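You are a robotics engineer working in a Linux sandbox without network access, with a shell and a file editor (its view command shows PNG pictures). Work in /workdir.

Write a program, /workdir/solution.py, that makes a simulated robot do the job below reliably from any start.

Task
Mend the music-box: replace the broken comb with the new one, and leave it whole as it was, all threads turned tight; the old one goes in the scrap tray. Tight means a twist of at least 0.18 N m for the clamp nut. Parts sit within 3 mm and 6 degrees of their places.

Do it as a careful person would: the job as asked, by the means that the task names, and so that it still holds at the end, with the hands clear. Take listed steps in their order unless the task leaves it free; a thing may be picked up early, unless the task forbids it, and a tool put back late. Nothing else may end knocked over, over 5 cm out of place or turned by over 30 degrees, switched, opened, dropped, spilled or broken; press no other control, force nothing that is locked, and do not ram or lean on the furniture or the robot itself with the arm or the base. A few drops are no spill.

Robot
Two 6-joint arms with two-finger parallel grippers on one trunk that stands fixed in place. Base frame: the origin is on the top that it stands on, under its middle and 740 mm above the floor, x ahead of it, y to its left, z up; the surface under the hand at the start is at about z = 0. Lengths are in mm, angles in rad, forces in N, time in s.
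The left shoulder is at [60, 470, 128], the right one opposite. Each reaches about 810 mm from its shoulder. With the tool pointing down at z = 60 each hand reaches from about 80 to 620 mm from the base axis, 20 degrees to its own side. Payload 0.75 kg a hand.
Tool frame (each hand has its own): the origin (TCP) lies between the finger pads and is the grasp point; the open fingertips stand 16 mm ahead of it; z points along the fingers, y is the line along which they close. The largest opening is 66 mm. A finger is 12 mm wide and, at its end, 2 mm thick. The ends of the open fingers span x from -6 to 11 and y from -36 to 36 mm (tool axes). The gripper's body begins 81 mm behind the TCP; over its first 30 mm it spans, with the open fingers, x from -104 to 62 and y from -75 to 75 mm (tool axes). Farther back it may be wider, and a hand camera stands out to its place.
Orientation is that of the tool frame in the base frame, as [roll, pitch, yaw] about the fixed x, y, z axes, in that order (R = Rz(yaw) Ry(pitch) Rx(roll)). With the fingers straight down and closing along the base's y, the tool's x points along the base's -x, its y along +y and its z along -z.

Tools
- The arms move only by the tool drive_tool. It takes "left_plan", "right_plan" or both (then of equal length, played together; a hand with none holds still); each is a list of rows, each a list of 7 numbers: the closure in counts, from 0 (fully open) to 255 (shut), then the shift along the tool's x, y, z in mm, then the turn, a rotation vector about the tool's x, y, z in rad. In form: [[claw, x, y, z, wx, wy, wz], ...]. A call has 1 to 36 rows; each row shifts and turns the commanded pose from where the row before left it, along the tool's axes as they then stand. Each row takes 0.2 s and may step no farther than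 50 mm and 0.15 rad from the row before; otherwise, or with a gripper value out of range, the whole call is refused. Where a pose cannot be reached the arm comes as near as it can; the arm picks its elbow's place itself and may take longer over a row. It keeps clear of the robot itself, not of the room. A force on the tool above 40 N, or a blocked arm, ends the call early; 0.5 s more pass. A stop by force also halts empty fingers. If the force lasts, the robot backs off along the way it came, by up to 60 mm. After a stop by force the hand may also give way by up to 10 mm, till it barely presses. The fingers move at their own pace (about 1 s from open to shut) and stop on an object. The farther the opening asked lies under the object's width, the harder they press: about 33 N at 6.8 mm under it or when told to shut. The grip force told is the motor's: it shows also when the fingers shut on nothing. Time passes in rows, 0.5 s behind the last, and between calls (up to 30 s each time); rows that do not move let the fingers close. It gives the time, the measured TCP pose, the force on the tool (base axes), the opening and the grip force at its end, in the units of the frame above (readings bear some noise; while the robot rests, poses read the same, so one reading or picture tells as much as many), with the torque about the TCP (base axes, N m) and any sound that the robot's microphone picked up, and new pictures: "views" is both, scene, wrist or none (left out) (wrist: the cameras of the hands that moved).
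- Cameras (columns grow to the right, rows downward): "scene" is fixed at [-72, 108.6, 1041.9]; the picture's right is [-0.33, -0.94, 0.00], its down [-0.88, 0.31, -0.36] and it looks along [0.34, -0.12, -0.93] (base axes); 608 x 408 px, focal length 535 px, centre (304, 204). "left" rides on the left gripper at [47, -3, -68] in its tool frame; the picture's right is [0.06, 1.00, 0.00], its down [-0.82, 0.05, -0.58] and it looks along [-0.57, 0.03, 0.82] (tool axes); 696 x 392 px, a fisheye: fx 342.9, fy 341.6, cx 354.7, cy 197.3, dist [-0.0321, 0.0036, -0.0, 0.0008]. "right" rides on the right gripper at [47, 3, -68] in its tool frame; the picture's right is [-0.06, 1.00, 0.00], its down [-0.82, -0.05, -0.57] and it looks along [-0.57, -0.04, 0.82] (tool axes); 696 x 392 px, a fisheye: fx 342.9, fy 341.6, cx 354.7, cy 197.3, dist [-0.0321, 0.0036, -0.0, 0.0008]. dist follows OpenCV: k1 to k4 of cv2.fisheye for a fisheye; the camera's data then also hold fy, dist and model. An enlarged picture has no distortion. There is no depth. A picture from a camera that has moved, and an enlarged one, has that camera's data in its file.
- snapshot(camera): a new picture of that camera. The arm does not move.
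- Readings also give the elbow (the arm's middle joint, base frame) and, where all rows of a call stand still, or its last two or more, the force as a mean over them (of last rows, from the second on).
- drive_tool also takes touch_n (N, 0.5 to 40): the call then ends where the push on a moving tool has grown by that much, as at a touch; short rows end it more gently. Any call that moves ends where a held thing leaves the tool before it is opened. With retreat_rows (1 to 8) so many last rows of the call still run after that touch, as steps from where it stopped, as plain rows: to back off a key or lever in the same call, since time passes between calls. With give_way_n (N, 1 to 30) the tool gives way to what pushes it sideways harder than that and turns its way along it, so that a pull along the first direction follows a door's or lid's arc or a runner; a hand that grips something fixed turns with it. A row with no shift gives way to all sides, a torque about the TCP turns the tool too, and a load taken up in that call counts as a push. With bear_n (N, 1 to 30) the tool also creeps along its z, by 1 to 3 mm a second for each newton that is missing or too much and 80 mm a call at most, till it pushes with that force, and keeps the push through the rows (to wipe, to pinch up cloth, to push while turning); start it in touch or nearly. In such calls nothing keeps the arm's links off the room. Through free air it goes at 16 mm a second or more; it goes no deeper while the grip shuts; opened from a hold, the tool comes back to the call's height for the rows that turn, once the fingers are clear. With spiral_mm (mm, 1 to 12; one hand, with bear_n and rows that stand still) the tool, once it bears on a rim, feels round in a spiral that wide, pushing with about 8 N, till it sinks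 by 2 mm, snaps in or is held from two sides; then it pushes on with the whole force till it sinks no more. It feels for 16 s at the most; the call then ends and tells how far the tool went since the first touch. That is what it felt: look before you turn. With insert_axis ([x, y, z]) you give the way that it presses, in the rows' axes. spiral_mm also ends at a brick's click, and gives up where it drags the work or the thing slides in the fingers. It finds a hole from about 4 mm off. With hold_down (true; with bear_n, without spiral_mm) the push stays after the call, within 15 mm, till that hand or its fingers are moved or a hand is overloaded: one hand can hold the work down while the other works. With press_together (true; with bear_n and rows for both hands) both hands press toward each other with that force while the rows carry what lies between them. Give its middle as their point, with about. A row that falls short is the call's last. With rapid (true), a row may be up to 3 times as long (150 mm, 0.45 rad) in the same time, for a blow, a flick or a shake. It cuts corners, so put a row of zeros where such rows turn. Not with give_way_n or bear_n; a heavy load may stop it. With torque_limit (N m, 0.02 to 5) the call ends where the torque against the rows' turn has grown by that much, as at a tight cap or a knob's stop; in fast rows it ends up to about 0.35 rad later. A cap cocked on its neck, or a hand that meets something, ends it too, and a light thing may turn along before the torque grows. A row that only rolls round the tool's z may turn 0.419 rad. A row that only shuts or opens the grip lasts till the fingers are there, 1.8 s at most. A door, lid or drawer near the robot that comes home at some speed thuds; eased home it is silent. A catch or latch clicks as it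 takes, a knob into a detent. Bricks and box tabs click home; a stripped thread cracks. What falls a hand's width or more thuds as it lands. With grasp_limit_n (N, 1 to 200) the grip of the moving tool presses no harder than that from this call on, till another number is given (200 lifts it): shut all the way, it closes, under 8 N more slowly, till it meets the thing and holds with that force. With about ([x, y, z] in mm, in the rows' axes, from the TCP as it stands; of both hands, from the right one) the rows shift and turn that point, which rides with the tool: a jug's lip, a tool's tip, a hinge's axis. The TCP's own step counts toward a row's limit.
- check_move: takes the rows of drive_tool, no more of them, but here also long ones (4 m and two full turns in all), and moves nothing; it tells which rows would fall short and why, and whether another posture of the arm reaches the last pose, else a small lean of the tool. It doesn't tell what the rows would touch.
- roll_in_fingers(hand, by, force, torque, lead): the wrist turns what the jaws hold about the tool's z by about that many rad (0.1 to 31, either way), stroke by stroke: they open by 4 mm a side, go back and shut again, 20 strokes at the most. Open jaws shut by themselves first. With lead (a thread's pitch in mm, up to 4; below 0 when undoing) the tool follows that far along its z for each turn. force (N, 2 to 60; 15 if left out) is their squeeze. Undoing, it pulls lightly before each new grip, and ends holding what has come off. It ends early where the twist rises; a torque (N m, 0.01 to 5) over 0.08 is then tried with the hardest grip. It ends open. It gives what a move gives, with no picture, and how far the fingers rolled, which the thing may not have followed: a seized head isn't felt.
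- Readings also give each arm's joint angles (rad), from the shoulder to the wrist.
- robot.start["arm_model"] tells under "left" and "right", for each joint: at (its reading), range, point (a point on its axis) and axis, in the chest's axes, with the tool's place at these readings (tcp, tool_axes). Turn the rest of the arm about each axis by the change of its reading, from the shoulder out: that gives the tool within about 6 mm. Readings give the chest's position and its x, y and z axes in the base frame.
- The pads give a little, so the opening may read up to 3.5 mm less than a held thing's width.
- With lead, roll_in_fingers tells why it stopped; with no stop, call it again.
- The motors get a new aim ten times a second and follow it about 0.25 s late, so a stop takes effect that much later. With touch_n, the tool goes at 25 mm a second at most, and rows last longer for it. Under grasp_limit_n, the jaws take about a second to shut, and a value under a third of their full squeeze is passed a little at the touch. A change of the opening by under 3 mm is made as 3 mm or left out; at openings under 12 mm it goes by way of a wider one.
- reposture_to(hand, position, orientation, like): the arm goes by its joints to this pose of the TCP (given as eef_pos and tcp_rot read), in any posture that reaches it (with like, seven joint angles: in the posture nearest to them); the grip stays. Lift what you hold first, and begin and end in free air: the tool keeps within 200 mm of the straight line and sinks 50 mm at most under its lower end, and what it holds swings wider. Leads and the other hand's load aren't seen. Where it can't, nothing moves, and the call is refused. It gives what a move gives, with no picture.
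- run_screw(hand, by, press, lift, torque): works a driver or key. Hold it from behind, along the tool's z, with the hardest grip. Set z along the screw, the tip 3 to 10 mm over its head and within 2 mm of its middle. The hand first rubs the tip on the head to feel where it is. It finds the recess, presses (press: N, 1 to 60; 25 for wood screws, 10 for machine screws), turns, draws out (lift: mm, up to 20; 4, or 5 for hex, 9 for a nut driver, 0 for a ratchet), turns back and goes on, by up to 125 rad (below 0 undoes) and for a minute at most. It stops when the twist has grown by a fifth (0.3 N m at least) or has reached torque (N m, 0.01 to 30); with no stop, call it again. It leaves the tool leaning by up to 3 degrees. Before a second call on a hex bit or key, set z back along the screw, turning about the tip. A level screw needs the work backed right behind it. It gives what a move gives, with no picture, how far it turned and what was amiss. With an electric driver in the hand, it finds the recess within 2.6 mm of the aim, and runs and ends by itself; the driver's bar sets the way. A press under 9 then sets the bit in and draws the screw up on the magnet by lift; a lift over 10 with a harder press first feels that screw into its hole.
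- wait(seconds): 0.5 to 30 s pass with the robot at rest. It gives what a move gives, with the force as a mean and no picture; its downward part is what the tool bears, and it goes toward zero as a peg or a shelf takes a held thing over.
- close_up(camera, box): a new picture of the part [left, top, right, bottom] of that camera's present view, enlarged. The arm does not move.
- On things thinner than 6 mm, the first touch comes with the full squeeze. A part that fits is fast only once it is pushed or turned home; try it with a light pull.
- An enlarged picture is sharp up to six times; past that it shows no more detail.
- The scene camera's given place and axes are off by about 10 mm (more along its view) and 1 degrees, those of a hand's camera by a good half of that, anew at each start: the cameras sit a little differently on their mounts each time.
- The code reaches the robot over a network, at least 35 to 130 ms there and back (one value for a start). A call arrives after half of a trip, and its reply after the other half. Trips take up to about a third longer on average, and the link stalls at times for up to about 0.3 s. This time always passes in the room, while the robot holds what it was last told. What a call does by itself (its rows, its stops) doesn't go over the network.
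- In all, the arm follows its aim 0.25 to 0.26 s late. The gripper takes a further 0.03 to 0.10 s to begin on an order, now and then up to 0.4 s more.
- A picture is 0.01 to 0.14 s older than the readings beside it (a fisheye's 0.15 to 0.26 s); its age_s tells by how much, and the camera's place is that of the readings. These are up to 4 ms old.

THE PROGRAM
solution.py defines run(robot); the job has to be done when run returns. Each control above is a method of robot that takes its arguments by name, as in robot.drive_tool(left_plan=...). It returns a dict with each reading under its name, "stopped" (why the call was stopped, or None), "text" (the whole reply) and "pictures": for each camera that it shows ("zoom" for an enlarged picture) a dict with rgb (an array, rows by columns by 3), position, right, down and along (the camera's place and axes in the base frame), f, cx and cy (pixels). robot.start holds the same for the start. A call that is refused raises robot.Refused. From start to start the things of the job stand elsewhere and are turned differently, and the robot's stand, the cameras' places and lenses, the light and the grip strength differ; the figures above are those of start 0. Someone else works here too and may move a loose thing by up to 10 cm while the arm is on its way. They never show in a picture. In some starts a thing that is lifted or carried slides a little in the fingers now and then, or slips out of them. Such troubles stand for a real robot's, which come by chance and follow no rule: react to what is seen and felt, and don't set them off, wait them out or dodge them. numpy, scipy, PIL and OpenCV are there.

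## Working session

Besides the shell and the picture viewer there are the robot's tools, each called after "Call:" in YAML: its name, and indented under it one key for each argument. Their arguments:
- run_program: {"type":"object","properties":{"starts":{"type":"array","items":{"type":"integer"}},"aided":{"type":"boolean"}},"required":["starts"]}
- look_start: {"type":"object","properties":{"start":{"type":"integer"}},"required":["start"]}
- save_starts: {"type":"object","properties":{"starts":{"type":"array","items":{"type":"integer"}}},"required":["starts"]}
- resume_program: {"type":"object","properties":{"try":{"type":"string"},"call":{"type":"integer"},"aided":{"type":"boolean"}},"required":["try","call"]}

Start 0 reads:
time: 0.0
left_eef_pos: [335.5, 108.1, 246.9]
left_tcp_rot: [3.127, -0.011, 3.138]
left_force: [-0.5, -0.1, -0.3]
left_wrist_torque: [-0.02, 0.0, -0.01]
left_finger_gap: 66.0
left_grasp_force: 0.0
left_joint angles: [0.92, 0.374, 0.0, 0.993, 0.0, 1.792, 0.915]
left_elbow: [159.8, 339.0, 386.2]
right_eef_pos: [324.8, -136.8, 259.3]
right_tcp_rot: [-3.133, -0.007, -3.135]
right_force: [-0.6, -0.7, 0.4]
right_wrist_torque: [-0.06, 0.03, 0.03]
right_finger_gap: 66.0
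right_grasp_force: 0.1
right_joint angles: [0.899, 0.255, 0.0, 1.129, 0.0, 1.77, 0.892]
right_elbow: [143.2, -366.1, 403.0]
chest position: [-0.1, 0.1, 128.0]
chest axes: [[1.0, 0.0004, 0.0], [-0.0004, 1.0, 0.0], [0.0, 0.0, 1.0]]
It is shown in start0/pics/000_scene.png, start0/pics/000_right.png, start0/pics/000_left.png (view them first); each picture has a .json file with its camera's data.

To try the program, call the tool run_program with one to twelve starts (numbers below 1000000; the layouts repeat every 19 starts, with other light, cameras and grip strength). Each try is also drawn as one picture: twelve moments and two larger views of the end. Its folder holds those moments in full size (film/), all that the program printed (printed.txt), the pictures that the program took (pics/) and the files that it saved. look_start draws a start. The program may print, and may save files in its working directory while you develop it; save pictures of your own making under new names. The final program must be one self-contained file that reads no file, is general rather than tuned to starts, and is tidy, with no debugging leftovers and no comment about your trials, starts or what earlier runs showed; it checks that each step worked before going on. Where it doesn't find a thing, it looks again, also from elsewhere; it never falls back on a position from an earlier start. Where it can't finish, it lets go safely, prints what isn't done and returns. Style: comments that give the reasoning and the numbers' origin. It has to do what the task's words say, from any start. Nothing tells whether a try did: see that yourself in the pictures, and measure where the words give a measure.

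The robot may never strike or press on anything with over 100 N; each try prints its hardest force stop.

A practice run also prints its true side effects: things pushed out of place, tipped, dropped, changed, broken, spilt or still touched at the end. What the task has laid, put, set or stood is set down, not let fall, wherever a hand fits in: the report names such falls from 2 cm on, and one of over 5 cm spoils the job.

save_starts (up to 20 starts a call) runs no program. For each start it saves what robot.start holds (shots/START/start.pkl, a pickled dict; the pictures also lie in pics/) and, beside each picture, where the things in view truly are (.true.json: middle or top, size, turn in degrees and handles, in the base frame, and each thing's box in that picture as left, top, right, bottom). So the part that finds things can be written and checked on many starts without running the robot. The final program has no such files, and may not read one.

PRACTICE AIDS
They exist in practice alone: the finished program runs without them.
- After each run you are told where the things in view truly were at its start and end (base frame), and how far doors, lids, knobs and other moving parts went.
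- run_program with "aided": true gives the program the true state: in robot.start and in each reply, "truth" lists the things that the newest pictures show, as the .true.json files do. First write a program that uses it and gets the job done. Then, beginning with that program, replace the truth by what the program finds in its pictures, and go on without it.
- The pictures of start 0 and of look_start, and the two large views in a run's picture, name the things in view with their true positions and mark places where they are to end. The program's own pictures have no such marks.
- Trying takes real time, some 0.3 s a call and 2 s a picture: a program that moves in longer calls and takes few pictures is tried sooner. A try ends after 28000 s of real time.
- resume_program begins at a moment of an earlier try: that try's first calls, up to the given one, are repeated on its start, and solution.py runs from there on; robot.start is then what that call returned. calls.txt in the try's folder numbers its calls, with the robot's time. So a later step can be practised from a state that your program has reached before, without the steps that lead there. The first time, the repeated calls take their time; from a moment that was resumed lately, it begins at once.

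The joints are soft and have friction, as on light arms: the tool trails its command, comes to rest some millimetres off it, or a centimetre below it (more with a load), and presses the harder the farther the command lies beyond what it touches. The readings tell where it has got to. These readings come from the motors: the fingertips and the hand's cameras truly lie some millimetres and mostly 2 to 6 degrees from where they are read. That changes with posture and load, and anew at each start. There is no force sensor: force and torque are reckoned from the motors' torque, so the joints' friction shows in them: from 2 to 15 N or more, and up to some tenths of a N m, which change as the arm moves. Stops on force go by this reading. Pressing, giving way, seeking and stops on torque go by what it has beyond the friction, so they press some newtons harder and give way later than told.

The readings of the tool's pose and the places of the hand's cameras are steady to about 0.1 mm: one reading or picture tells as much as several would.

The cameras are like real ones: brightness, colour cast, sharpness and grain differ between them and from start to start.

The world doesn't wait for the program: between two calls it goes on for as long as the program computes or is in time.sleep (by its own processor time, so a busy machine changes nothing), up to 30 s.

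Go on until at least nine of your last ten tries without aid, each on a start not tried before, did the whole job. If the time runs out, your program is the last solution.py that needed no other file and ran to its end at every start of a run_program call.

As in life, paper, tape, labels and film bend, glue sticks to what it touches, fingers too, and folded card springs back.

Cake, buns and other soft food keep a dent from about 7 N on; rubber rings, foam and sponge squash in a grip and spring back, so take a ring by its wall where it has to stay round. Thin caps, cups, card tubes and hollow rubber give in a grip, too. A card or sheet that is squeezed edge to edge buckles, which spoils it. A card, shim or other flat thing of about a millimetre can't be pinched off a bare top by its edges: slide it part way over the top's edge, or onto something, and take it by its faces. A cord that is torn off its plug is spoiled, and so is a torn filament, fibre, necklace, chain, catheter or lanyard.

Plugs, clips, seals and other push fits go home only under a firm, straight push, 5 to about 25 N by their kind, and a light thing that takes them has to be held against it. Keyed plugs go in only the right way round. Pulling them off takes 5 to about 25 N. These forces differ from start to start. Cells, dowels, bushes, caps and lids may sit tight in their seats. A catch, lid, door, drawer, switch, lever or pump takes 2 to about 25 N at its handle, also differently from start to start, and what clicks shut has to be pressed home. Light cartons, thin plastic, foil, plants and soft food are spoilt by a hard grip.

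```bash
cd /workdir; ls -laR . | head -50; cat start0/pics/*.json; python3 -V; nproc; free -g
```

```text
.:
total 16
drwxr-xr-x  4 agent agent 4096 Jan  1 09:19 .
drwxr-xr-x 22 root  root  4096 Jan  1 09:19 ..
drwxr-xr-x  2 agent agent 4096 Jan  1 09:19 pics
drwxr-xr-x  3 agent agent 4096 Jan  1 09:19 start0

./pics:
total 8
drwxr-xr-x 2 agent agent 4096 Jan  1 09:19 .
drwxr-xr-x 4 agent agent 4096 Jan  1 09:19 ..

./start0:
total 12
drwxr-xr-x 3 agent agent 4096 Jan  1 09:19 .
drwxr-xr-x 4 agent agent 4096 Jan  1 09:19 ..
drwxr-xr-x 2 agent agent 4096 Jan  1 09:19 pics

./start0/pics:
total 1120
drwxr-xr-x 2 agent agent   4096 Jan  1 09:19 .
drwxr-xr-x 3 agent agent   4096 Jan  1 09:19 ..
-rw-r--r-- 1 agent agent    269 Jan  1  1970 000_left.json
-rw-r--r-- 1 agent agent 366989 Jan  1  1970 000_left.png
-rw-r--r-- 1 agent agent    270 Jan  1  1970 000_right.json
-rw-r--r-- 1 agent agent 344338 Jan  1  1970 000_right.png
-rw-r--r-- 1 agent agent    197 Jan  1  1970 000_scene.json
-rw-r--r-- 1 agent agent 407025 Jan  1  1970 000_scene.png
{"position": [289.1, 104.6, 315.7], "right": [-0.0541, 0.9985, 0.0135], "down": [0.8221, 0.0369, 0.5681], "along": [0.5667, 0.0419, -0.8229], "f": 342.9, "cx": 354.7, "cy": 197.3, "fy": 341.6, "dist": [-0.0321, 0.0036, -0.0, 0.0008], "model": "fisheye", "age_s": 0.249}{"position": [278.0, -133.8, 327.7], "right": [0.0547, 0.9984, -0.0097], "down": [0.8208, -0.0395, 0.57], "along": [0.5687, -0.0392, -0.8216], "f": 342.9, "cx": 354.7, "cy": 197.3, "fy": 341.6, "dist": [-0.0321, 0.0036, -0.0, 0.0008], "model": "fisheye", "age_s": 0.182}{"position": [-72.0, 108.6, 1041.9], "right": [-0.3303, -0.9439, 0.0], "down": [-0.8823, 0.3088, -0.3551], "along": [0.3352, -0.1173, -0.9348], "f": 535.0, "cx": 304.0, "cy": 204.0, "age_s": 0.098}Python 3.13.15
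2
               total        used        free      shared  buff/cache   available
Mem:               3           0           3           0           0           3
Swap:              0           0           0
```

View /workdir/start0/pics/000_scene.png

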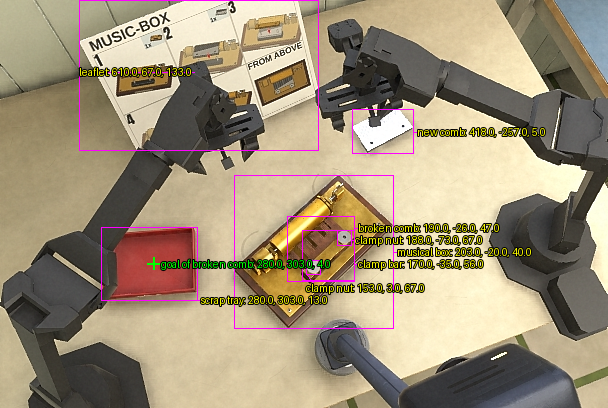

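View /workdir/start0/pics/000_right.png

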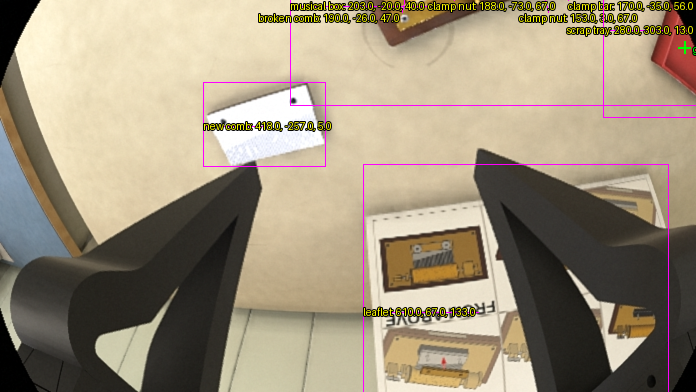

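View /workdir/start0/pics/000_left.png

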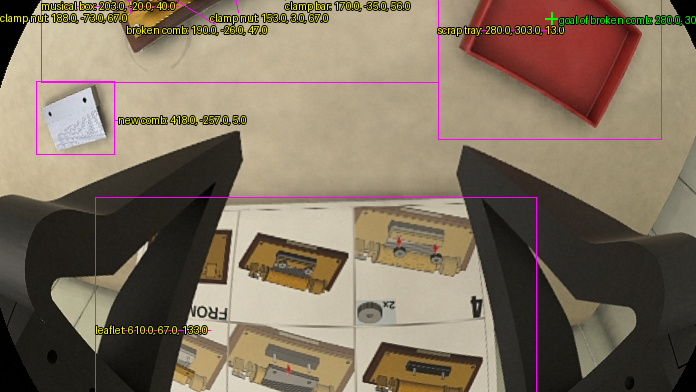

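Call:
save_starts:
  starts: [0,1,2,3,4,5,6,7,8,9,10,11,12,13,14,15,16,17,18]

```text
shots/0: start.pkl, pics/000_scene.true.json, pics/000_right.true.json, pics/000_left.true.json
shots/1: start.pkl, pics/000_scene.true.json, pics/000_right.true.json, pics/000_left.true.json
shots/2: start.pkl, pics/000_scene.true.json, pics/000_right.true.json, pics/000_left.true.json
shots/3: start.pkl, pics/000_scene.true.json, pics/000_right.true.json, pics/000_left.true.json
shots/4: start.pkl, pics/000_scene.true.json, pics/000_right.true.json, pics/000_left.true.json
shots/5: start.pkl, pics/000_scene.true.json, pics/000_right.true.json, pics/000_left.true.json
shots/6: start.pkl, pics/000_scene.true.json, pics/000_right.true.json, pics/000_left.true.json
shots/7: start.pkl, pics/000_scene.true.json, pics/000_right.true.json, pics/000_left.true.json
shots/8: start.pkl, pics/000_scene.true.json, pics/000_right.true.json, pics/000_left.true.json
shots/9: start.pkl, pics/000_scene.true.json, pics/000_right.true.json, pics/000_left.true.json
shots/10: start.pkl, pics/000_scene.true.json, pics/000_right.true.json, pics/000_left.true.json
shots/11: start.pkl, pics/000_scene.true.json, pics/000_right.true.json, pics/000_left.true.json
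shots/12: start.pkl, pics/000_scene.true.json, pics/000_right.true.json, pics/000_left.true.json
shots/13: start.pkl, pics/000_scene.true.json, pics/000_right.true.json, pics/000_left.true.json
shots/14: start.pkl, pics/000_scene.true.json, pics/000_right.true.json, pics/000_left.true.json
shots/15: start.pkl, pics/000_scene.true.json, pics/000_right.true.json, pics/000_left.true.json
shots/16: start.pkl, pics/000_scene.true.json, pics/000_right.true.json, pics/000_left.true.json
shots/17: start.pkl, pics/000_scene.true.json, pics/000_right.true.json, pics/000_left.true.json
shots/18: start.pkl, pics/000_scene.true.json, pics/000_right.true.json, pics/000_left.true.json
```

```bash
cd /workdir; ls -R shots/0; cat shots/0/pics/000_scene.true.json; python3 -c "
import pickle,pprint
d=pickle.load(open('shots/0/start.pkl','rb'))
for k,v in d.items():
    if k=='pictures':
        for c,p in v.items(): print(c,{a:(b if a!='rgb' else b.shape) for a,b in p.items()})
    else: print(k, v)
"; pip list 2>/dev/null
```

```text
shots/0:
pics
start.pkl

shots/0/pics:
000_left.json
000_left.png
000_left.true.json
000_right.json
000_right.png
000_right.true.json
000_scene.json
000_scene.png
000_scene.true.json
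{"time_s": 0.0, "things": [{"name": "musical box", "centre": [203.0, -20.0, 40.0], "size": [300.0, 160.0, 80.0], "yaw": -65.0, "tilt": 0, "foot_top_z": [0.0, 80.0], "box": [234, 175, 393, 328]}, {"name": "new comb", "centre": [418.0, -257.0, 5.0], "size": [120.0, 68.0, 10.0], "yaw": -79.0, "tilt": 0, "foot_top_z": [0.0, 10.0], "box": [352, 109, 413, 153]}, {"name": "clamp bar", "centre": [170.0, -35.0, 56.0], "size": [120.0, 22.0, 8.0], "yaw": -65.0, "tilt": 0, "foot_top_z": [52.0, 60.0], "box": [302, 230, 354, 280]}, {"name": "clamp nut", "centre": [153.0, 3.0, 67.0], "size": [25.0, 25.0, 14.0], "yaw": -65.0, "tilt": 0, "foot_top_z": [60.0, 74.0], "box": [306, 260, 320, 274]}, {"name": "clamp nut", "centre": [188.0, -73.0, 67.0], "size": [25.0, 25.0, 14.0], "yaw": -65.0, "tilt": 0, "foot_top_z": [60.0, 74.0], "box": [337, 230, 351, 245]}, {"name": "broken comb", "centre": [190.0, -26.0, 47.0], "size": [120.0, 68.0, 10.0], "yaw": -65.0, "tilt": 0, "foot_top_z": [42.0, 52.0], "box": [287, 216, 354, 281]}, {"name": "scrap tray inside", "top": [280.0, 303.0, 4.0], "size": [168.0, 118.0], "yaw": -104.0}, {"name": "scrap tray", "centre": [280.0, 303.0, 13.0], "size": [180.0, 130.0, 25.0], "yaw": -104.0, "tilt": 0, "foot_top_z": [0.0, 25.0], "box": [101, 227, 197, 300]}, {"name": "leaflet", "centre": [610.0, 67.0, 133.0], "size": [420.0, 193.0, 265.0], "yaw": -81.0, "tilt": 0, "foot_top_z": [0.0, 265.0], "box": [79, 0, 318, 150]}]}stopped None
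text time: 0.0
left_eef_pos: [335.5, 108.1, 246.9]
left_tcp_rot: [3.127, -0.011, 3.138]
left_force: [-0.5, -0.1, -0.3]
left_wrist_torque: [-0.02, 0.0, -0.01]
left_finger_gap: 66.0
left_grasp_force: 0.0
left_joint angles: [0.92, 0.374, 0.0, 0.993, 0.0, 1.792, 0.915]
left_elbow: [159.8, 339.0, 386.2]
right_eef_pos: [324.8, -136.8, 259.3]
right_tcp_rot: [-3.133, -0.007, -3.135]
right_force: [-0.6, -0.7, 0.4]
right_wrist_torque: [-0.06, 0.03, 0.03]
right_finger_gap: 66.0
right_grasp_force: 0.1
right_joint angles: [0.899, 0.255, 0.0, 1.129, 0.0, 1.77, 0.892]
right_elbow: [143.2, -366.1, 403.0]
chest position: [-0.1, 0.1, 128.0]
chest axes: [[1.0, 0.0004, 0.0], [-0.0004, 1.0, 0.0], [0.0, 0.0, 1.0]]
time 0.0
left_eef_pos [335.5, 108.1, 246.9]
left_tcp_rot [3.127, -0.011, 3.138]
left_force [-0.5, -0.1, -0.3]
left_wrist_torque [-0.02, 0.0, -0.01]
left_finger_gap 66.0
left_grasp_force 0.0
left_joint angles [0.92, 0.374, 0.0, 0.993, 0.0, 1.792, 0.915]
left_elbow [159.8, 339.0, 386.2]
right_eef_pos [324.8, -136.8, 259.3]
right_tcp_rot [-3.133, -0.007, -3.135]
right_force [-0.6, -0.7, 0.4]
right_wrist_torque [-0.06, 0.03, 0.03]
right_finger_gap 66.0
right_grasp_force 0.1
right_joint angles [0.899, 0.255, 0.0, 1.129, 0.0, 1.77, 0.892]
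right_elbow [143.2, -366.1, 403.0]
chest position [-0.1, 0.1, 128.0]
chest axes [[1.0, 0.0004, 0.0], [-0.0004, 1.0, 0.0], [0.0, 0.0, 1.0]]
scene {'position': array([ -72. ,  108.6, 1041.9]), 'right': array([-0.3303, -0.9439,  0.    ]), 'down': array([-0.8823,  0.3088, -0.3551]), 'along': array([ 0.3352, -0.1173, -0.9348]), 'f': 535.0, 'cx': 304.0, 'cy': 204.0, 'age_s': 0.098, 'rgb': (408, 608, 3)}
right {'position': array([ 278. , -133.8,  327.7]), 'right': array([ 0.0547,  0.9984, -0.0097]), 'down': array([ 0.8208, -0.0395,  0.57  ]), 'along': array([ 0.5687, -0.0392, -0.8216]), 'f': 342.9, 'cx': 354.7, 'cy': 197.3, 'fy': 341.6, 'dist': array([-0.0321,  0.0036, -0.    ,  0.0008]), 'model': 'fisheye', 'age_s': 0.182, 'rgb': (392, 696, 3)}
left {'position': array([289.1, 104.6, 315.7]), 'right': array([-0.0541,  0.9985,  0.0135]), 'down': array([0.8221, 0.0369, 0.5681]), 'along': array([ 0.5667,  0.0419, -0.8229]), 'f': 342.9, 'cx': 354.7, 'cy': 197.3, 'fy': 341.6, 'dist': array([-0.0321,  0.0036, -0.    ,  0.0008]), 'model': 'fisheye', 'age_s': 0.249, 'rgb': (392, 696, 3)}
arm_model {'left': {'at': [0.92014, 0.3728, 0.00017, 0.99344, 0.00035, 1.79245, 0.91455], 'range': [[-3.05433, 3.05433], [-1.81514, 1.22173], [0.0, 0.0], [0.03491, 3.10669], [-3.05433, 3.05433], [-1.8326, 2.19911], [-3.05433, 3.05433]], 'point': [[60.0, 470.0, -48.0], [60.0, 470.0, 0.0], [60.0, 470.0, 0.0], [159.8, 338.9, 257.7], [278.4, 183.1, 298.4], [337.7, 105.2, 318.7], [336.6, 106.6, 214.0]], 'axis': [[0.0, 0.0, -1.0], [0.7956, 0.6058, 0.0], [0.0, 0.0, 0.0], [0.7956, 0.6058, 0.0], [-0.5931, 0.779, -0.2032], [0.7957, 0.6057, -0.0004], [0.0107, -0.0134, 0.9999]], 'slides': [False, False, False, False, False, False, False], 'tcp': [335.7, 107.9, 119.0], 'tool_axes': [[-0.9999, 0.0047, 0.0099], [0.0049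, 0.9999, 0.0134], [-0.0099, 0.0134, -0.9999]]}, 'right': {'at': [0.89919, 0.25464, 0.0, 1.12993, 0.00052, 1.76941, 0.89256], 'range': [[-3.05433, 3.05433], [-1.81514, 1.22173], [0.0, 0.0], [0.03491, 3.10669], [-3.05433, 3.05433], [-1.8326, 2.19911], [-3.05433, 3.05433]], 'point': [[60.0, -470.0, -48.0], [60.0, -470.0, 0.0], [60.0, -470.0, 0.0], [142.9, -365.7, 275.4], [265.2, -211.9, 312.4], [326.4, -134.9, 330.9], [325.5, -135.9, 226.2]], 'axis': [[0.0, 0.0, 1.0], [-0.7828, 0.6223, 0.0], [0.0, 0.0, 0.0], [-0.7828, 0.6223, 0.0], [0.6115, 0.7693, 0.1852], [-0.7829, 0.6222, 0.0005], [-0.0081, -0.0093, -0.9999]], 'slides': [False, False, False, False, False, False, False], 'tcp': [324.8, -136.8, 131.2], 'tool_axes': [[-1.0, -0.0059, 0.0074], [-0.006, 0.9999, -0.0093], [-0.0073, -0.0093, -0.9999]]}}
```

```bash
cd /workdir; python3 -c "
import json,glob
for s in range(19):
    d=json.load(open(f'shots/{s}/pics/000_scene.true.json'))
    c=json.load(open(f'shots/{s}/pics/000_scene.json'))
    print(s, c['position'], c['f'])
    for t in d['things']:
        print('   ',t['name'], t.get('centre',t.get('top')), t['size'], t['yaw'])
"; python3 -c "
import cv2,numpy as np
ims=[cv2.imread(f'shots/{s}/pics/000_scene.png') for s in range(19)]
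ims.append(np.zeros_like(ims[0]))
for k in range(2):
    sub=ims[k*10:k*10+10]+[np.zeros_like(ims[0])]*2
    cv2.imwrite(f'/tmp/m{k}.png',np.vstack([np.hstack(sub[i*3:i*3+3]) for i in range(4)]))
"
```

```text
0 [-72.0, 108.6, 1041.9] 535.0
    musical box [203.0, -20.0, 40.0] [300.0, 160.0, 80.0] -65.0
    new comb [418.0, -257.0, 5.0] [120.0, 68.0, 10.0] -79.0
    clamp bar [170.0, -35.0, 56.0] [120.0, 22.0, 8.0] -65.0
    clamp nut [153.0, 3.0, 67.0] [25.0, 25.0, 14.0] -65.0
    clamp nut [188.0, -73.0, 67.0] [25.0, 25.0, 14.0] -65.0
    broken comb [190.0, -26.0, 47.0] [120.0, 68.0, 10.0] -65.0
    scrap tray inside [280.0, 303.0, 4.0] [168.0, 118.0] -104.0
    scrap tray [280.0, 303.0, 13.0] [180.0, 130.0, 25.0] -104.0
    leaflet [610.0, 67.0, 133.0] [420.0, 193.0, 265.0] -81.0
1 [-107.2, -31.1, 1003.9] 404.2
    musical box [298.0, 88.0, 40.0] [300.0, 160.0, 80.0] -119.0
    new comb [210.0, -271.0, 5.0] [120.0, 68.0, 10.0] -101.0
    clamp bar [267.0, 105.0, 56.0] [120.0, 22.0, 8.0] -119.0
    clamp nut [287.0, 142.0, 67.0] [25.0, 25.0, 14.0] -119.0
    clamp nut [246.0, 69.0, 67.0] [25.0, 25.0, 14.0] -119.0
    broken comb [285.0, 95.0, 47.0] [120.0, 68.0, 10.0] -119.0
    scrap tray inside [307.0, 392.0, 4.0] [168.0, 118.0] -76.0
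    scrap tray [307.0, 392.0, 13.0] [180.0, 130.0, 25.0] -76.0
    leaflet [583.0, 95.0, 133.0] [420.0, 193.0, 265.0] -93.0
2 [-108.9, 363.1, 982.3] 560.5
    musical box [208.0, 96.0, 40.0] [300.0, 160.0, 80.0] -88.0
    new comb [278.0, -145.0, 5.0] [120.0, 68.0, 10.0] -20.0
    clamp bar [172.0, 95.0, 56.0] [120.0, 22.0, 8.0] -88.0
    clamp nut [170.0, 137.0, 67.0] [25.0, 25.0, 14.0] -88.0
    clamp nut [173.0, 53.0, 67.0] [25.0, 25.0, 14.0] -88.0
    broken comb [193.0, 96.0, 47.0] [120.0, 68.0, 10.0] -88.0
    scrap tray inside [311.0, 406.0, 4.0] [168.0, 118.0] -73.0
    leaflet [508.0, 12.0, 133.0] [420.0, 193.0, 265.0] -92.0
    scrap tray [311.0, 406.0, 13.0] [180.0, 130.0, 25.0] -73.0
3 [-317.9, -18.8, 1412.2] 560.5
    musical box [234.0, -164.0, 40.0] [300.0, 160.0, 80.0] -76.0
    new comb [270.0, -414.0, 5.0] [120.0, 68.0, 10.0] 144.0
    clamp bar [200.0, -173.0, 56.0] [120.0, 22.0, 8.0] -76.0
    clamp nut [189.0, -132.0, 67.0] [25.0, 25.0, 14.0] -76.0
    clamp nut [210.0, -214.0, 67.0] [25.0, 25.0, 14.0] -76.0
    broken comb [220.0, -168.0, 47.0] [120.0, 68.0, 10.0] -76.0
    scrap tray inside [211.0, 210.0, 4.0] [168.0, 118.0] -58.0
    leaflet [495.0, -82.0, 133.0] [420.0, 193.0, 265.0] -88.0
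    scrap tray [211.0, 210.0, 13.0] [180.0, 130.0, 25.0] -58.0
4 [-29.1, 141.7, 1005.6] 434.3
    musical box [291.0, -99.0, 40.0] [300.0, 160.0, 80.0] -101.0
    new comb [295.0, -357.0, 5.0] [120.0, 68.0, 10.0] -132.0
    clamp bar [256.0, -92.0, 56.0] [120.0, 22.0, 8.0] -101.0
    clamp nut [264.0, -51.0, 67.0] [25.0, 25.0, 14.0] -101.0
    clamp nut [248.0, -133.0, 67.0] [25.0, 25.0, 14.0] -101.0
    broken comb [277.0, -96.0, 47.0] [120.0, 68.0, 10.0] -101.0
    scrap tray inside [253.0, 237.0, 4.0] [168.0, 118.0] -122.0
    leaflet [547.0, -94.0, 133.0] [420.0, 193.0, 265.0] -88.0
    scrap tray [253.0, 237.0, 13.0] [180.0, 130.0, 25.0] -122.0
5 [25.2, 313.6, 1038.3] 364.2
    musical box [268.0, -22.0, 40.0] [300.0, 160.0, 80.0] -75.0
    new comb [413.0, -294.0, 5.0] [120.0, 68.0, 10.0] -124.0
    clamp bar [234.0, -31.0, 56.0] [120.0, 22.0, 8.0] -75.0
    clamp nut [223.0, 9.0, 67.0] [25.0, 25.0, 14.0] -75.0
    clamp nut [245.0, -72.0, 67.0] [25.0, 25.0, 14.0] -75.0
    broken comb [254.0, -25.0, 47.0] [120.0, 68.0, 10.0] -75.0
    scrap tray inside [208.0, 303.0, 4.0] [168.0, 118.0] -80.0
    leaflet [560.0, 23.0, 133.0] [420.0, 193.0, 265.0] -100.0
    scrap tray [208.0, 303.0, 13.0] [180.0, 130.0, 25.0] -80.0
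6 [-360.1, -560.8, 682.2] 560.5
    musical box [290.0, -92.0, 40.0] [300.0, 160.0, 80.0] -68.0
    new comb [386.0, -351.0, 5.0] [120.0, 68.0, 10.0] 5.0
    clamp bar [256.0, -105.0, 56.0] [120.0, 22.0, 8.0] -68.0
    clamp nut [241.0, -66.0, 67.0] [25.0, 25.0, 14.0] -68.0
    clamp nut [272.0, -145.0, 67.0] [25.0, 25.0, 14.0] -68.0
    broken comb [276.0, -98.0, 47.0] [120.0, 68.0, 10.0] -68.0
    scrap tray inside [187.0, 234.0, 4.0] [168.0, 118.0] -121.0
    leaflet [546.0, -46.0, 133.0] [420.0, 193.0, 265.0] -90.0
    scrap tray [187.0, 234.0, 13.0] [180.0, 130.0, 25.0] -121.0
7 [-4.3, 120.7, 1030.3] 513.9
    musical box [241.0, 16.0, 40.0] [300.0, 160.0, 80.0] -115.0
    new comb [289.0, -271.0, 5.0] [120.0, 68.0, 10.0] -109.0
    clamp bar [208.0, 32.0, 56.0] [120.0, 22.0, 8.0] -115.0
    clamp nut [226.0, 70.0, 67.0] [25.0, 25.0, 14.0] -115.0
    clamp nut [191.0, -6.0, 67.0] [25.0, 25.0, 14.0] -115.0
    broken comb [228.0, 23.0, 47.0] [120.0, 68.0, 10.0] -115.0
    scrap tray inside [280.0, 338.0, 4.0] [168.0, 118.0] -96.0
    scrap tray [280.0, 338.0, 13.0] [180.0, 130.0, 25.0] -96.0
    leaflet [532.0, 56.0, 133.0] [420.0, 193.0, 265.0] -99.0
8 [-391.9, -567.0, 400.8] 560.4
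    musical box [263.0, -7.0, 40.0] [300.0, 160.0, 80.0] -95.0
    new comb [190.0, -283.0, 5.0] [120.0, 68.0, 10.0] -45.0
    clamp bar [227.0, -4.0, 56.0] [120.0, 22.0, 8.0] -95.0
    clamp nut [231.0, 38.0, 67.0] [25.0, 25.0, 14.0] -95.0
    clamp nut [224.0, -46.0, 67.0] [25.0, 25.0, 14.0] -95.0
    broken comb [249.0, -5.0, 47.0] [120.0, 68.0, 10.0] -95.0
    scrap tray inside [319.0, 322.0, 4.0] [168.0, 118.0] -65.0
    leaflet [547.0, -37.0, 133.0] [420.0, 193.0, 265.0] -90.0
    scrap tray [319.0, 322.0, 13.0] [180.0, 130.0, 25.0] -65.0
9 [114.3, -12.9, 1035.6] 391.5
    musical box [278.0, -50.0, 40.0] [300.0, 160.0, 80.0] -50.0
    new comb [224.0, -317.0, 5.0] [120.0, 68.0, 10.0] -101.0
    clamp bar [251.0, -73.0, 56.0] [120.0, 22.0, 8.0] -50.0
    clamp nut [224.0, -41.0, 67.0] [25.0, 25.0, 14.0] -50.0
    clamp nut [278.0, -106.0, 67.0] [25.0, 25.0, 14.0] -50.0
    broken comb [267.0, -60.0, 47.0] [120.0, 68.0, 10.0] -50.0
    scrap tray inside [229.0, 266.0, 4.0] [168.0, 118.0] -80.0
    leaflet [621.0, 65.0, 133.0] [420.0, 193.0, 265.0] -89.0
    scrap tray [229.0, 266.0, 13.0] [180.0, 130.0, 25.0] -80.0
10 [41.9, 119.1, 1043.8] 452.5
    musical box [287.0, -21.0, 40.0] [300.0, 160.0, 80.0] -110.0
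    new comb [212.0, -338.0, 5.0] [120.0, 68.0, 10.0] -74.0
    clamp bar [253.0, -9.0, 56.0] [120.0, 22.0, 8.0] -110.0
    clamp nut [267.0, 30.0, 67.0] [25.0, 25.0, 14.0] -110.0
    clamp nut [239.0, -49.0, 67.0] [25.0, 25.0, 14.0] -110.0
    broken comb [273.0, -16.0, 47.0] [120.0, 68.0, 10.0] -110.0
    scrap tray inside [318.0, 316.0, 4.0] [168.0, 118.0] -97.0
    leaflet [565.0, 27.0, 133.0] [420.0, 193.0, 265.0] -96.0
    scrap tray [318.0, 316.0, 13.0] [180.0, 130.0, 25.0] -97.0
11 [34.3, 260.2, 1039.8] 378.5
    musical box [293.0, 14.0, 40.0] [300.0, 160.0, 80.0] -46.0
    new comb [232.0, -317.0, 5.0] [120.0, 68.0, 10.0] 130.0
    clamp bar [267.0, -11.0, 56.0] [120.0, 22.0, 8.0] -46.0
    clamp nut [238.0, 19.0, 67.0] [25.0, 25.0, 14.0] -46.0
    clamp nut [296.0, -42.0, 67.0] [25.0, 25.0, 14.0] -46.0
    broken comb [283.0, 3.0, 47.0] [120.0, 68.0, 10.0] -46.0
    scrap tray inside [243.0, 359.0, 4.0] [168.0, 118.0] -117.0
    leaflet [573.0, 35.0, 133.0] [420.0, 193.0, 265.0] -88.0
    scrap tray [243.0, 359.0, 13.0] [180.0, 130.0, 25.0] -117.0
12 [-0.8, 17.5, 1042.2] 521.4
    musical box [213.0, -53.0, 40.0] [300.0, 160.0, 80.0] -124.0
    new comb [338.0, -339.0, 5.0] [120.0, 68.0, 10.0] -47.0
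    clamp bar [183.0, -33.0, 56.0] [120.0, 22.0, 8.0] -124.0
    clamp nut [206.0, 2.0, 67.0] [25.0, 25.0, 14.0] -124.0
    clamp nut [159.0, -68.0, 67.0] [25.0, 25.0, 14.0] -124.0
    broken comb [200.0, -45.0, 47.0] [120.0, 68.0, 10.0] -124.0
    scrap tray inside [354.0, 283.0, 4.0] [168.0, 118.0] -86.0
    scrap tray [354.0, 283.0, 13.0] [180.0, 130.0, 25.0] -86.0
    leaflet [616.0, 15.0, 133.0] [420.0, 193.0, 265.0] -97.0
13 [-54.4, -107.9, 1394.1] 560.5
    musical box [230.0, -31.0, 40.0] [300.0, 160.0, 80.0] -130.0
    new comb [440.0, -271.0, 5.0] [120.0, 68.0, 10.0] -174.0
    clamp bar [203.0, -8.0, 56.0] [120.0, 22.0, 8.0] -130.0
    clamp nut [230.0, 24.0, 67.0] [25.0, 25.0, 14.0] -130.0
    clamp nut [175.0, -40.0, 67.0] [25.0, 25.0, 14.0] -130.0
    broken comb [219.0, -22.0, 47.0] [120.0, 68.0, 10.0] -130.0
    scrap tray inside [263.0, 297.0, 4.0] [168.0, 118.0] -121.0
    scrap tray [263.0, 297.0, 13.0] [180.0, 130.0, 25.0] -121.0
    leaflet [618.0, 72.0, 133.0] [420.0, 193.0, 265.0] -93.0
14 [-219.8, 59.3, 1447.2] 560.5
    musical box [215.0, -108.0, 40.0] [300.0, 160.0, 80.0] -67.0
    new comb [298.0, -423.0, 5.0] [120.0, 68.0, 10.0] 10.0
    clamp bar [182.0, -122.0, 56.0] [120.0, 22.0, 8.0] -67.0
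    clamp nut [166.0, -83.0, 67.0] [25.0, 25.0, 14.0] -67.0
    clamp nut [198.0, -161.0, 67.0] [25.0, 25.0, 14.0] -67.0
    broken comb [202.0, -114.0, 47.0] [120.0, 68.0, 10.0] -67.0
    scrap tray inside [222.0, 241.0, 4.0] [168.0, 118.0] -83.0
    scrap tray [222.0, 241.0, 13.0] [180.0, 130.0, 25.0] -83.0
    leaflet [522.0, -82.0, 133.0] [420.0, 193.0, 265.0] -88.0
15 [-47.0, -193.2, 997.6] 406.8
    musical box [225.0, -82.0, 40.0] [300.0, 160.0, 80.0] -131.0
    new comb [259.0, -342.0, 5.0] [120.0, 68.0, 10.0] 16.0
    clamp bar [198.0, -58.0, 56.0] [120.0, 22.0, 8.0] -131.0
    clamp nut [225.0, -26.0, 67.0] [25.0, 25.0, 14.0] -131.0
    clamp nut [170.0, -90.0, 67.0] [25.0, 25.0, 14.0] -131.0
    broken comb [214.0, -72.0, 47.0] [120.0, 68.0, 10.0] -131.0
    scrap tray inside [374.0, 297.0, 4.0] [168.0, 118.0] -77.0
    leaflet [570.0, -115.0, 133.0] [420.0, 193.0, 265.0] -87.0
    scrap tray [374.0, 297.0, 13.0] [180.0, 130.0, 25.0] -77.0
16 [-152.6, 160.8, 1383.5] 560.5
    musical box [210.0, 0.0, 40.0] [300.0, 160.0, 80.0] -58.0
    new comb [299.0, -281.0, 5.0] [120.0, 68.0, 10.0] 23.0
    clamp bar [180.0, -19.0, 56.0] [120.0, 22.0, 8.0] -58.0
    clamp nut [158.0, 17.0, 67.0] [25.0, 25.0, 14.0] -58.0
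    clamp nut [202.0, -55.0, 67.0] [25.0, 25.0, 14.0] -58.0
    broken comb [198.0, -8.0, 47.0] [120.0, 68.0, 10.0] -58.0
    scrap tray inside [316.0, 359.0, 4.0] [168.0, 118.0] -58.0
    leaflet [585.0, 104.0, 133.0] [420.0, 193.0, 265.0] -85.0
    scrap tray [316.0, 359.0, 13.0] [180.0, 130.0, 25.0] -58.0
17 [-308.4, -522.3, 658.0] 560.5
    musical box [247.0, -10.0, 40.0] [300.0, 160.0, 80.0] -89.0
    new comb [246.0, -274.0, 5.0] [120.0, 68.0, 10.0] 30.0
    clamp bar [211.0, -10.0, 56.0] [120.0, 22.0, 8.0] -89.0
    clamp nut [210.0, 32.0, 67.0] [25.0, 25.0, 14.0] -89.0
    clamp nut [212.0, -52.0, 67.0] [25.0, 25.0, 14.0] -89.0
    broken comb [232.0, -10.0, 47.0] [120.0, 68.0, 10.0] -89.0
    scrap tray inside [195.0, 287.0, 4.0] [168.0, 118.0] -118.0
    leaflet [481.0, -50.0, 133.0] [420.0, 193.0, 265.0] -91.0
    scrap tray [195.0, 287.0, 13.0] [180.0, 130.0, 25.0] -118.0
18 [-119.8, 58.8, 1386.0] 560.5
    musical box [349.0, -46.0, 40.0] [300.0, 160.0, 80.0] -73.0
    new comb [365.0, -396.0, 5.0] [120.0, 68.0, 10.0] -161.0
    clamp bar [314.0, -56.0, 56.0] [120.0, 22.0, 8.0] -73.0
    clamp nut [302.0, -16.0, 67.0] [25.0, 25.0, 14.0] -73.0
    clamp nut [326.0, -96.0, 67.0] [25.0, 25.0, 14.0] -73.0
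    broken comb [334.0, -50.0, 47.0] [120.0, 68.0, 10.0] -73.0
    scrap tray inside [281.0, 301.0, 4.0] [168.0, 118.0] -109.0
    scrap tray [281.0, 301.0, 13.0] [180.0, 130.0, 25.0] -109.0
    leaflet [635.0, -146.0, 133.0] [420.0, 193.0, 265.0] -92.0
```

View /tmp/m0.png

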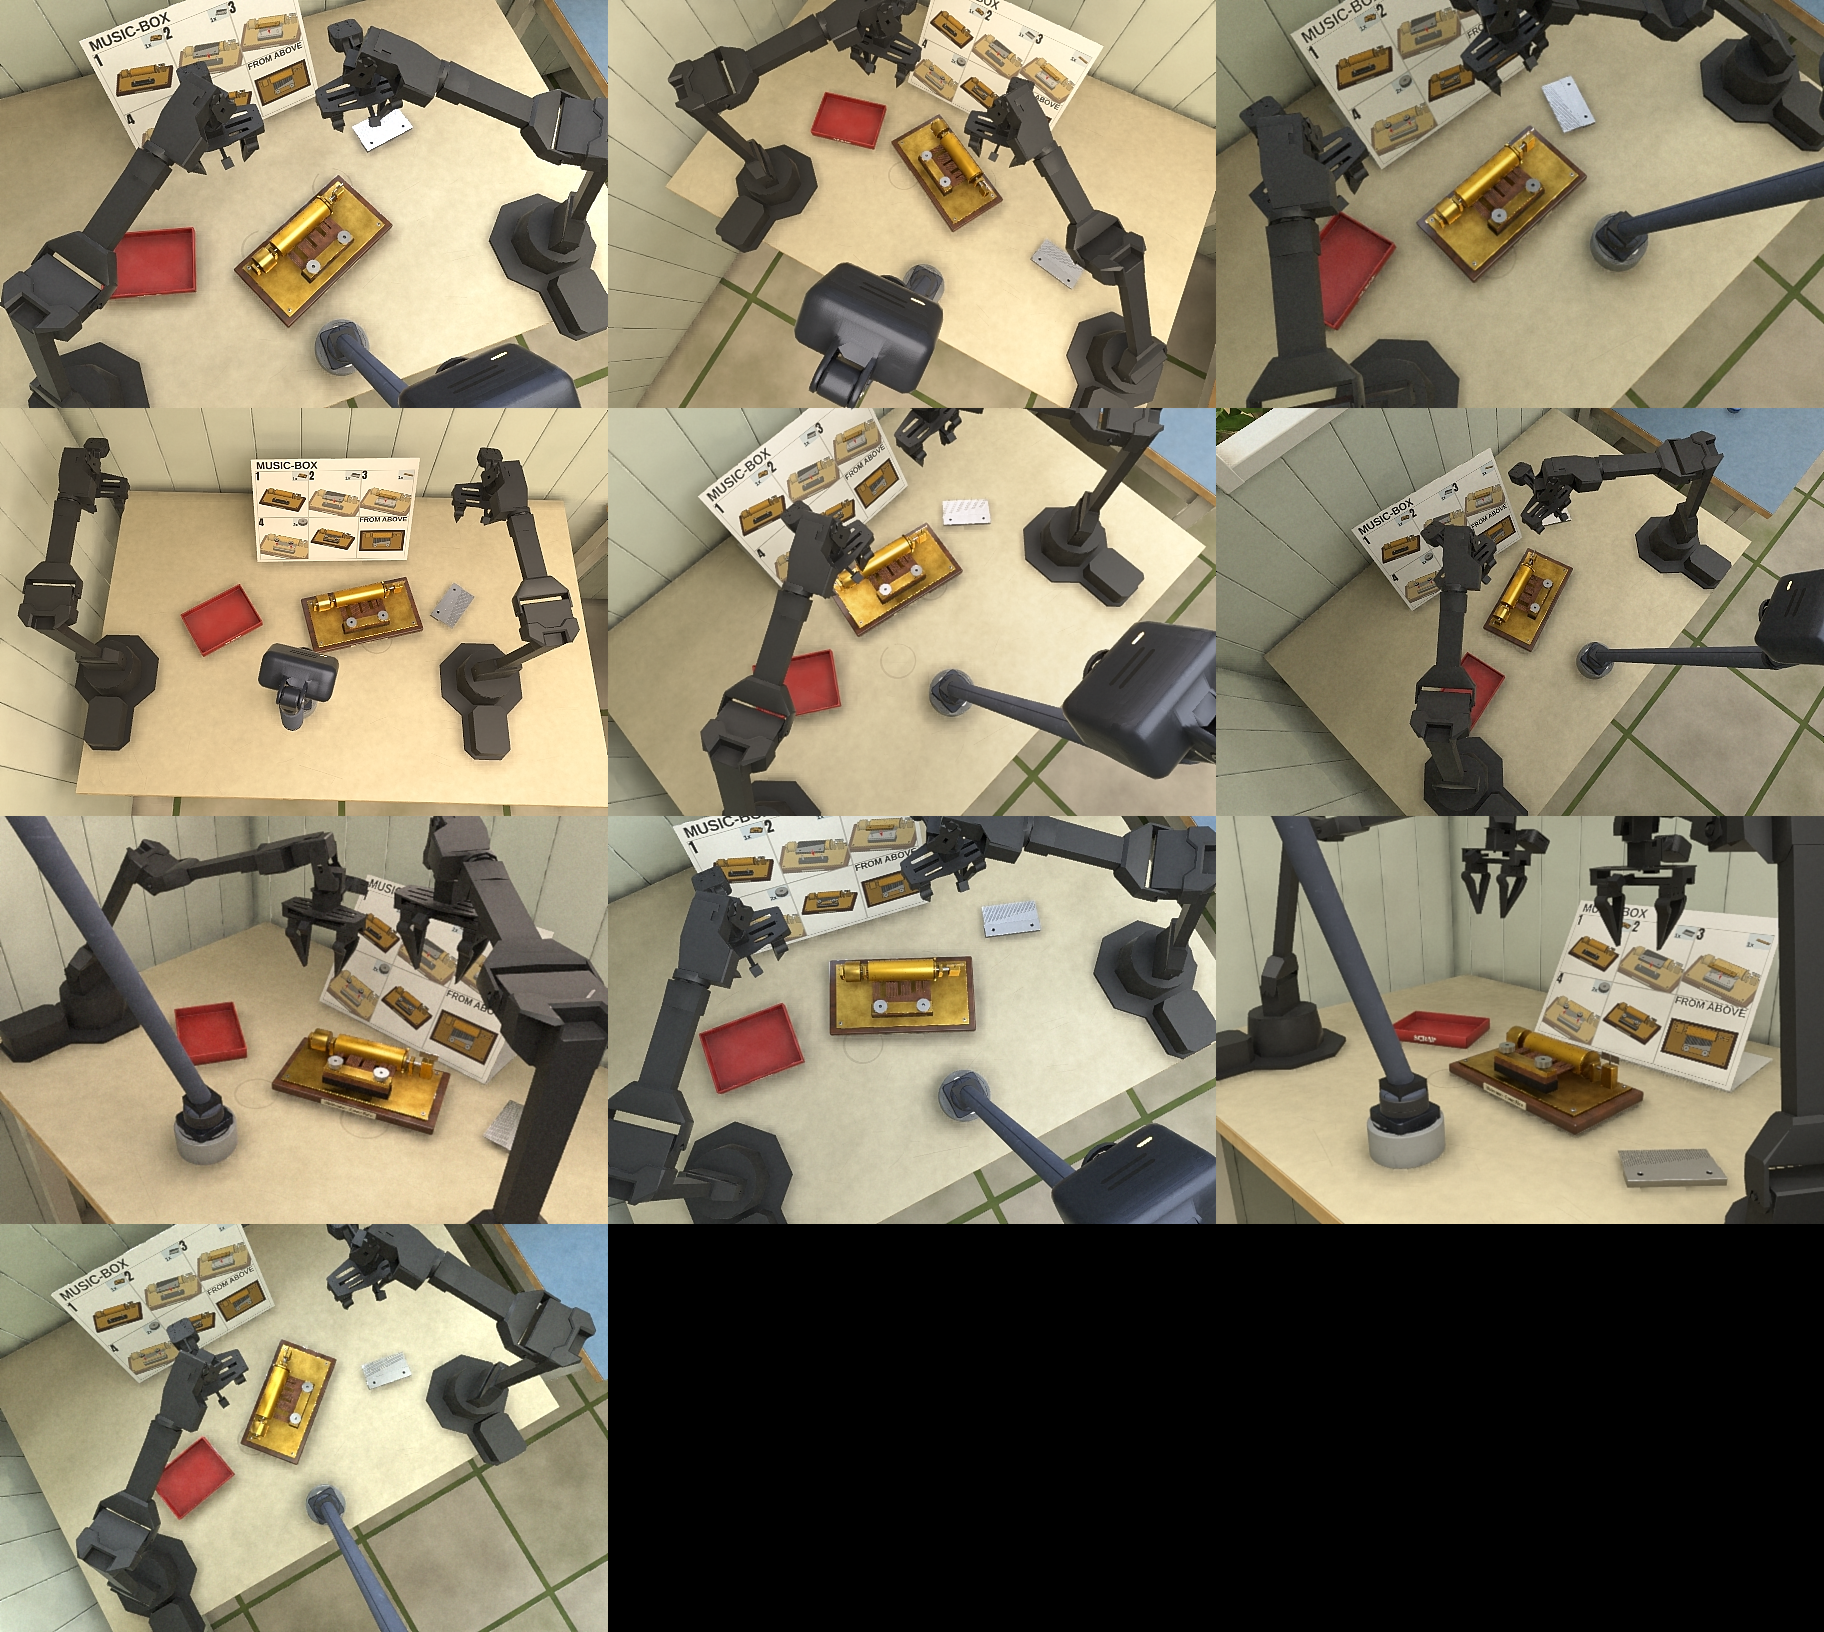

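View /tmp/m1.png

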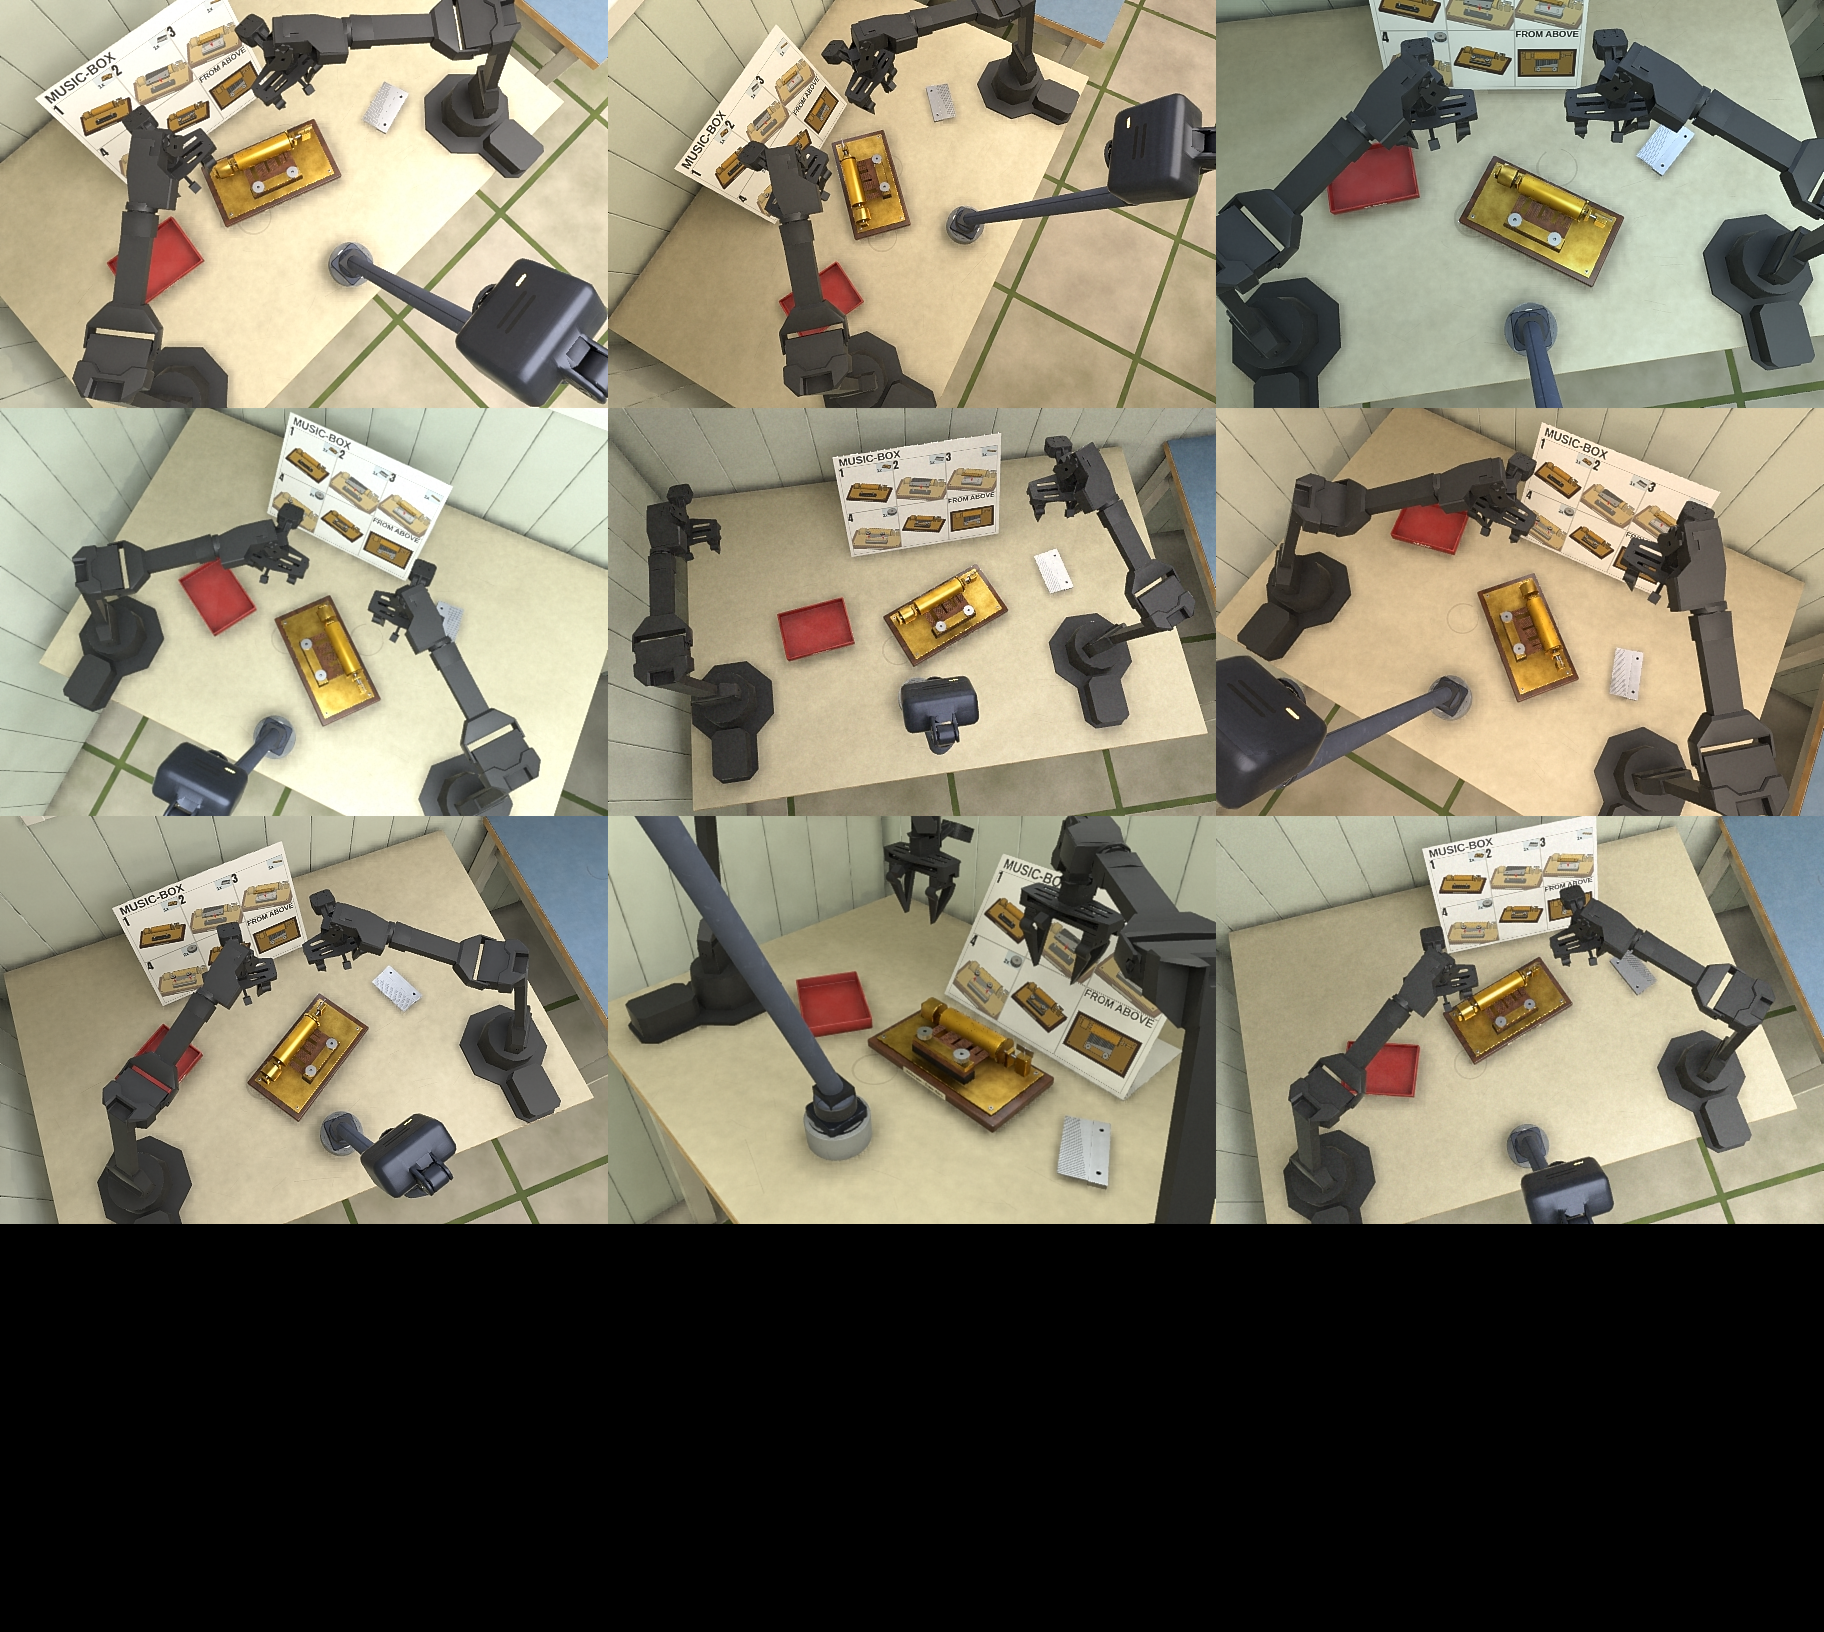

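```bash
cd /workdir; cat > solution.py <<'EOF'
import numpy as np, cv2, json
def proj(c,p):
    d=np.array(p)-c['position']
    return np.array([c['cx']+c['f']*d@c['right']/(d@c['along']), c['cy']+c['f']*d@c['down']/(d@c['along'])])
def run(robot):
    s=robot.start
    print(s.keys())
    print([m for m in dir(robot) if not m.startswith('_')])
    c=s['pictures']['scene']
    T=s['truth']
    print(T)
    things=T['things'] if isinstance(T,dict) and 'things' in T else T
    for t in things:
        if t['name'] in('musical box','new comb','broken comb','leaflet'):
            u=proj(c,t['centre'])
            dist=np.linalg.norm(np.array(t['centre'])-c['position'])
            w=t['size'][0]*0.65*c['f']/dist
            if t['name'] != 'leaflet' and t['name']!='musical box': w=51
            b=[max(0,int(u[0]-w)),max(0,int(u[1]-w*.67)),min(608,int(u[0]+w)),min(408,int(u[1]+w*.67))]
            r=robot.close_up(camera='scene',box=b)
            print(t['name'],b,r['text'],{k:(v if k!='rgb' else v.shape) for k,v in r['pictures']['zoom'].items()})
EOF
```

```text
(no output)
```

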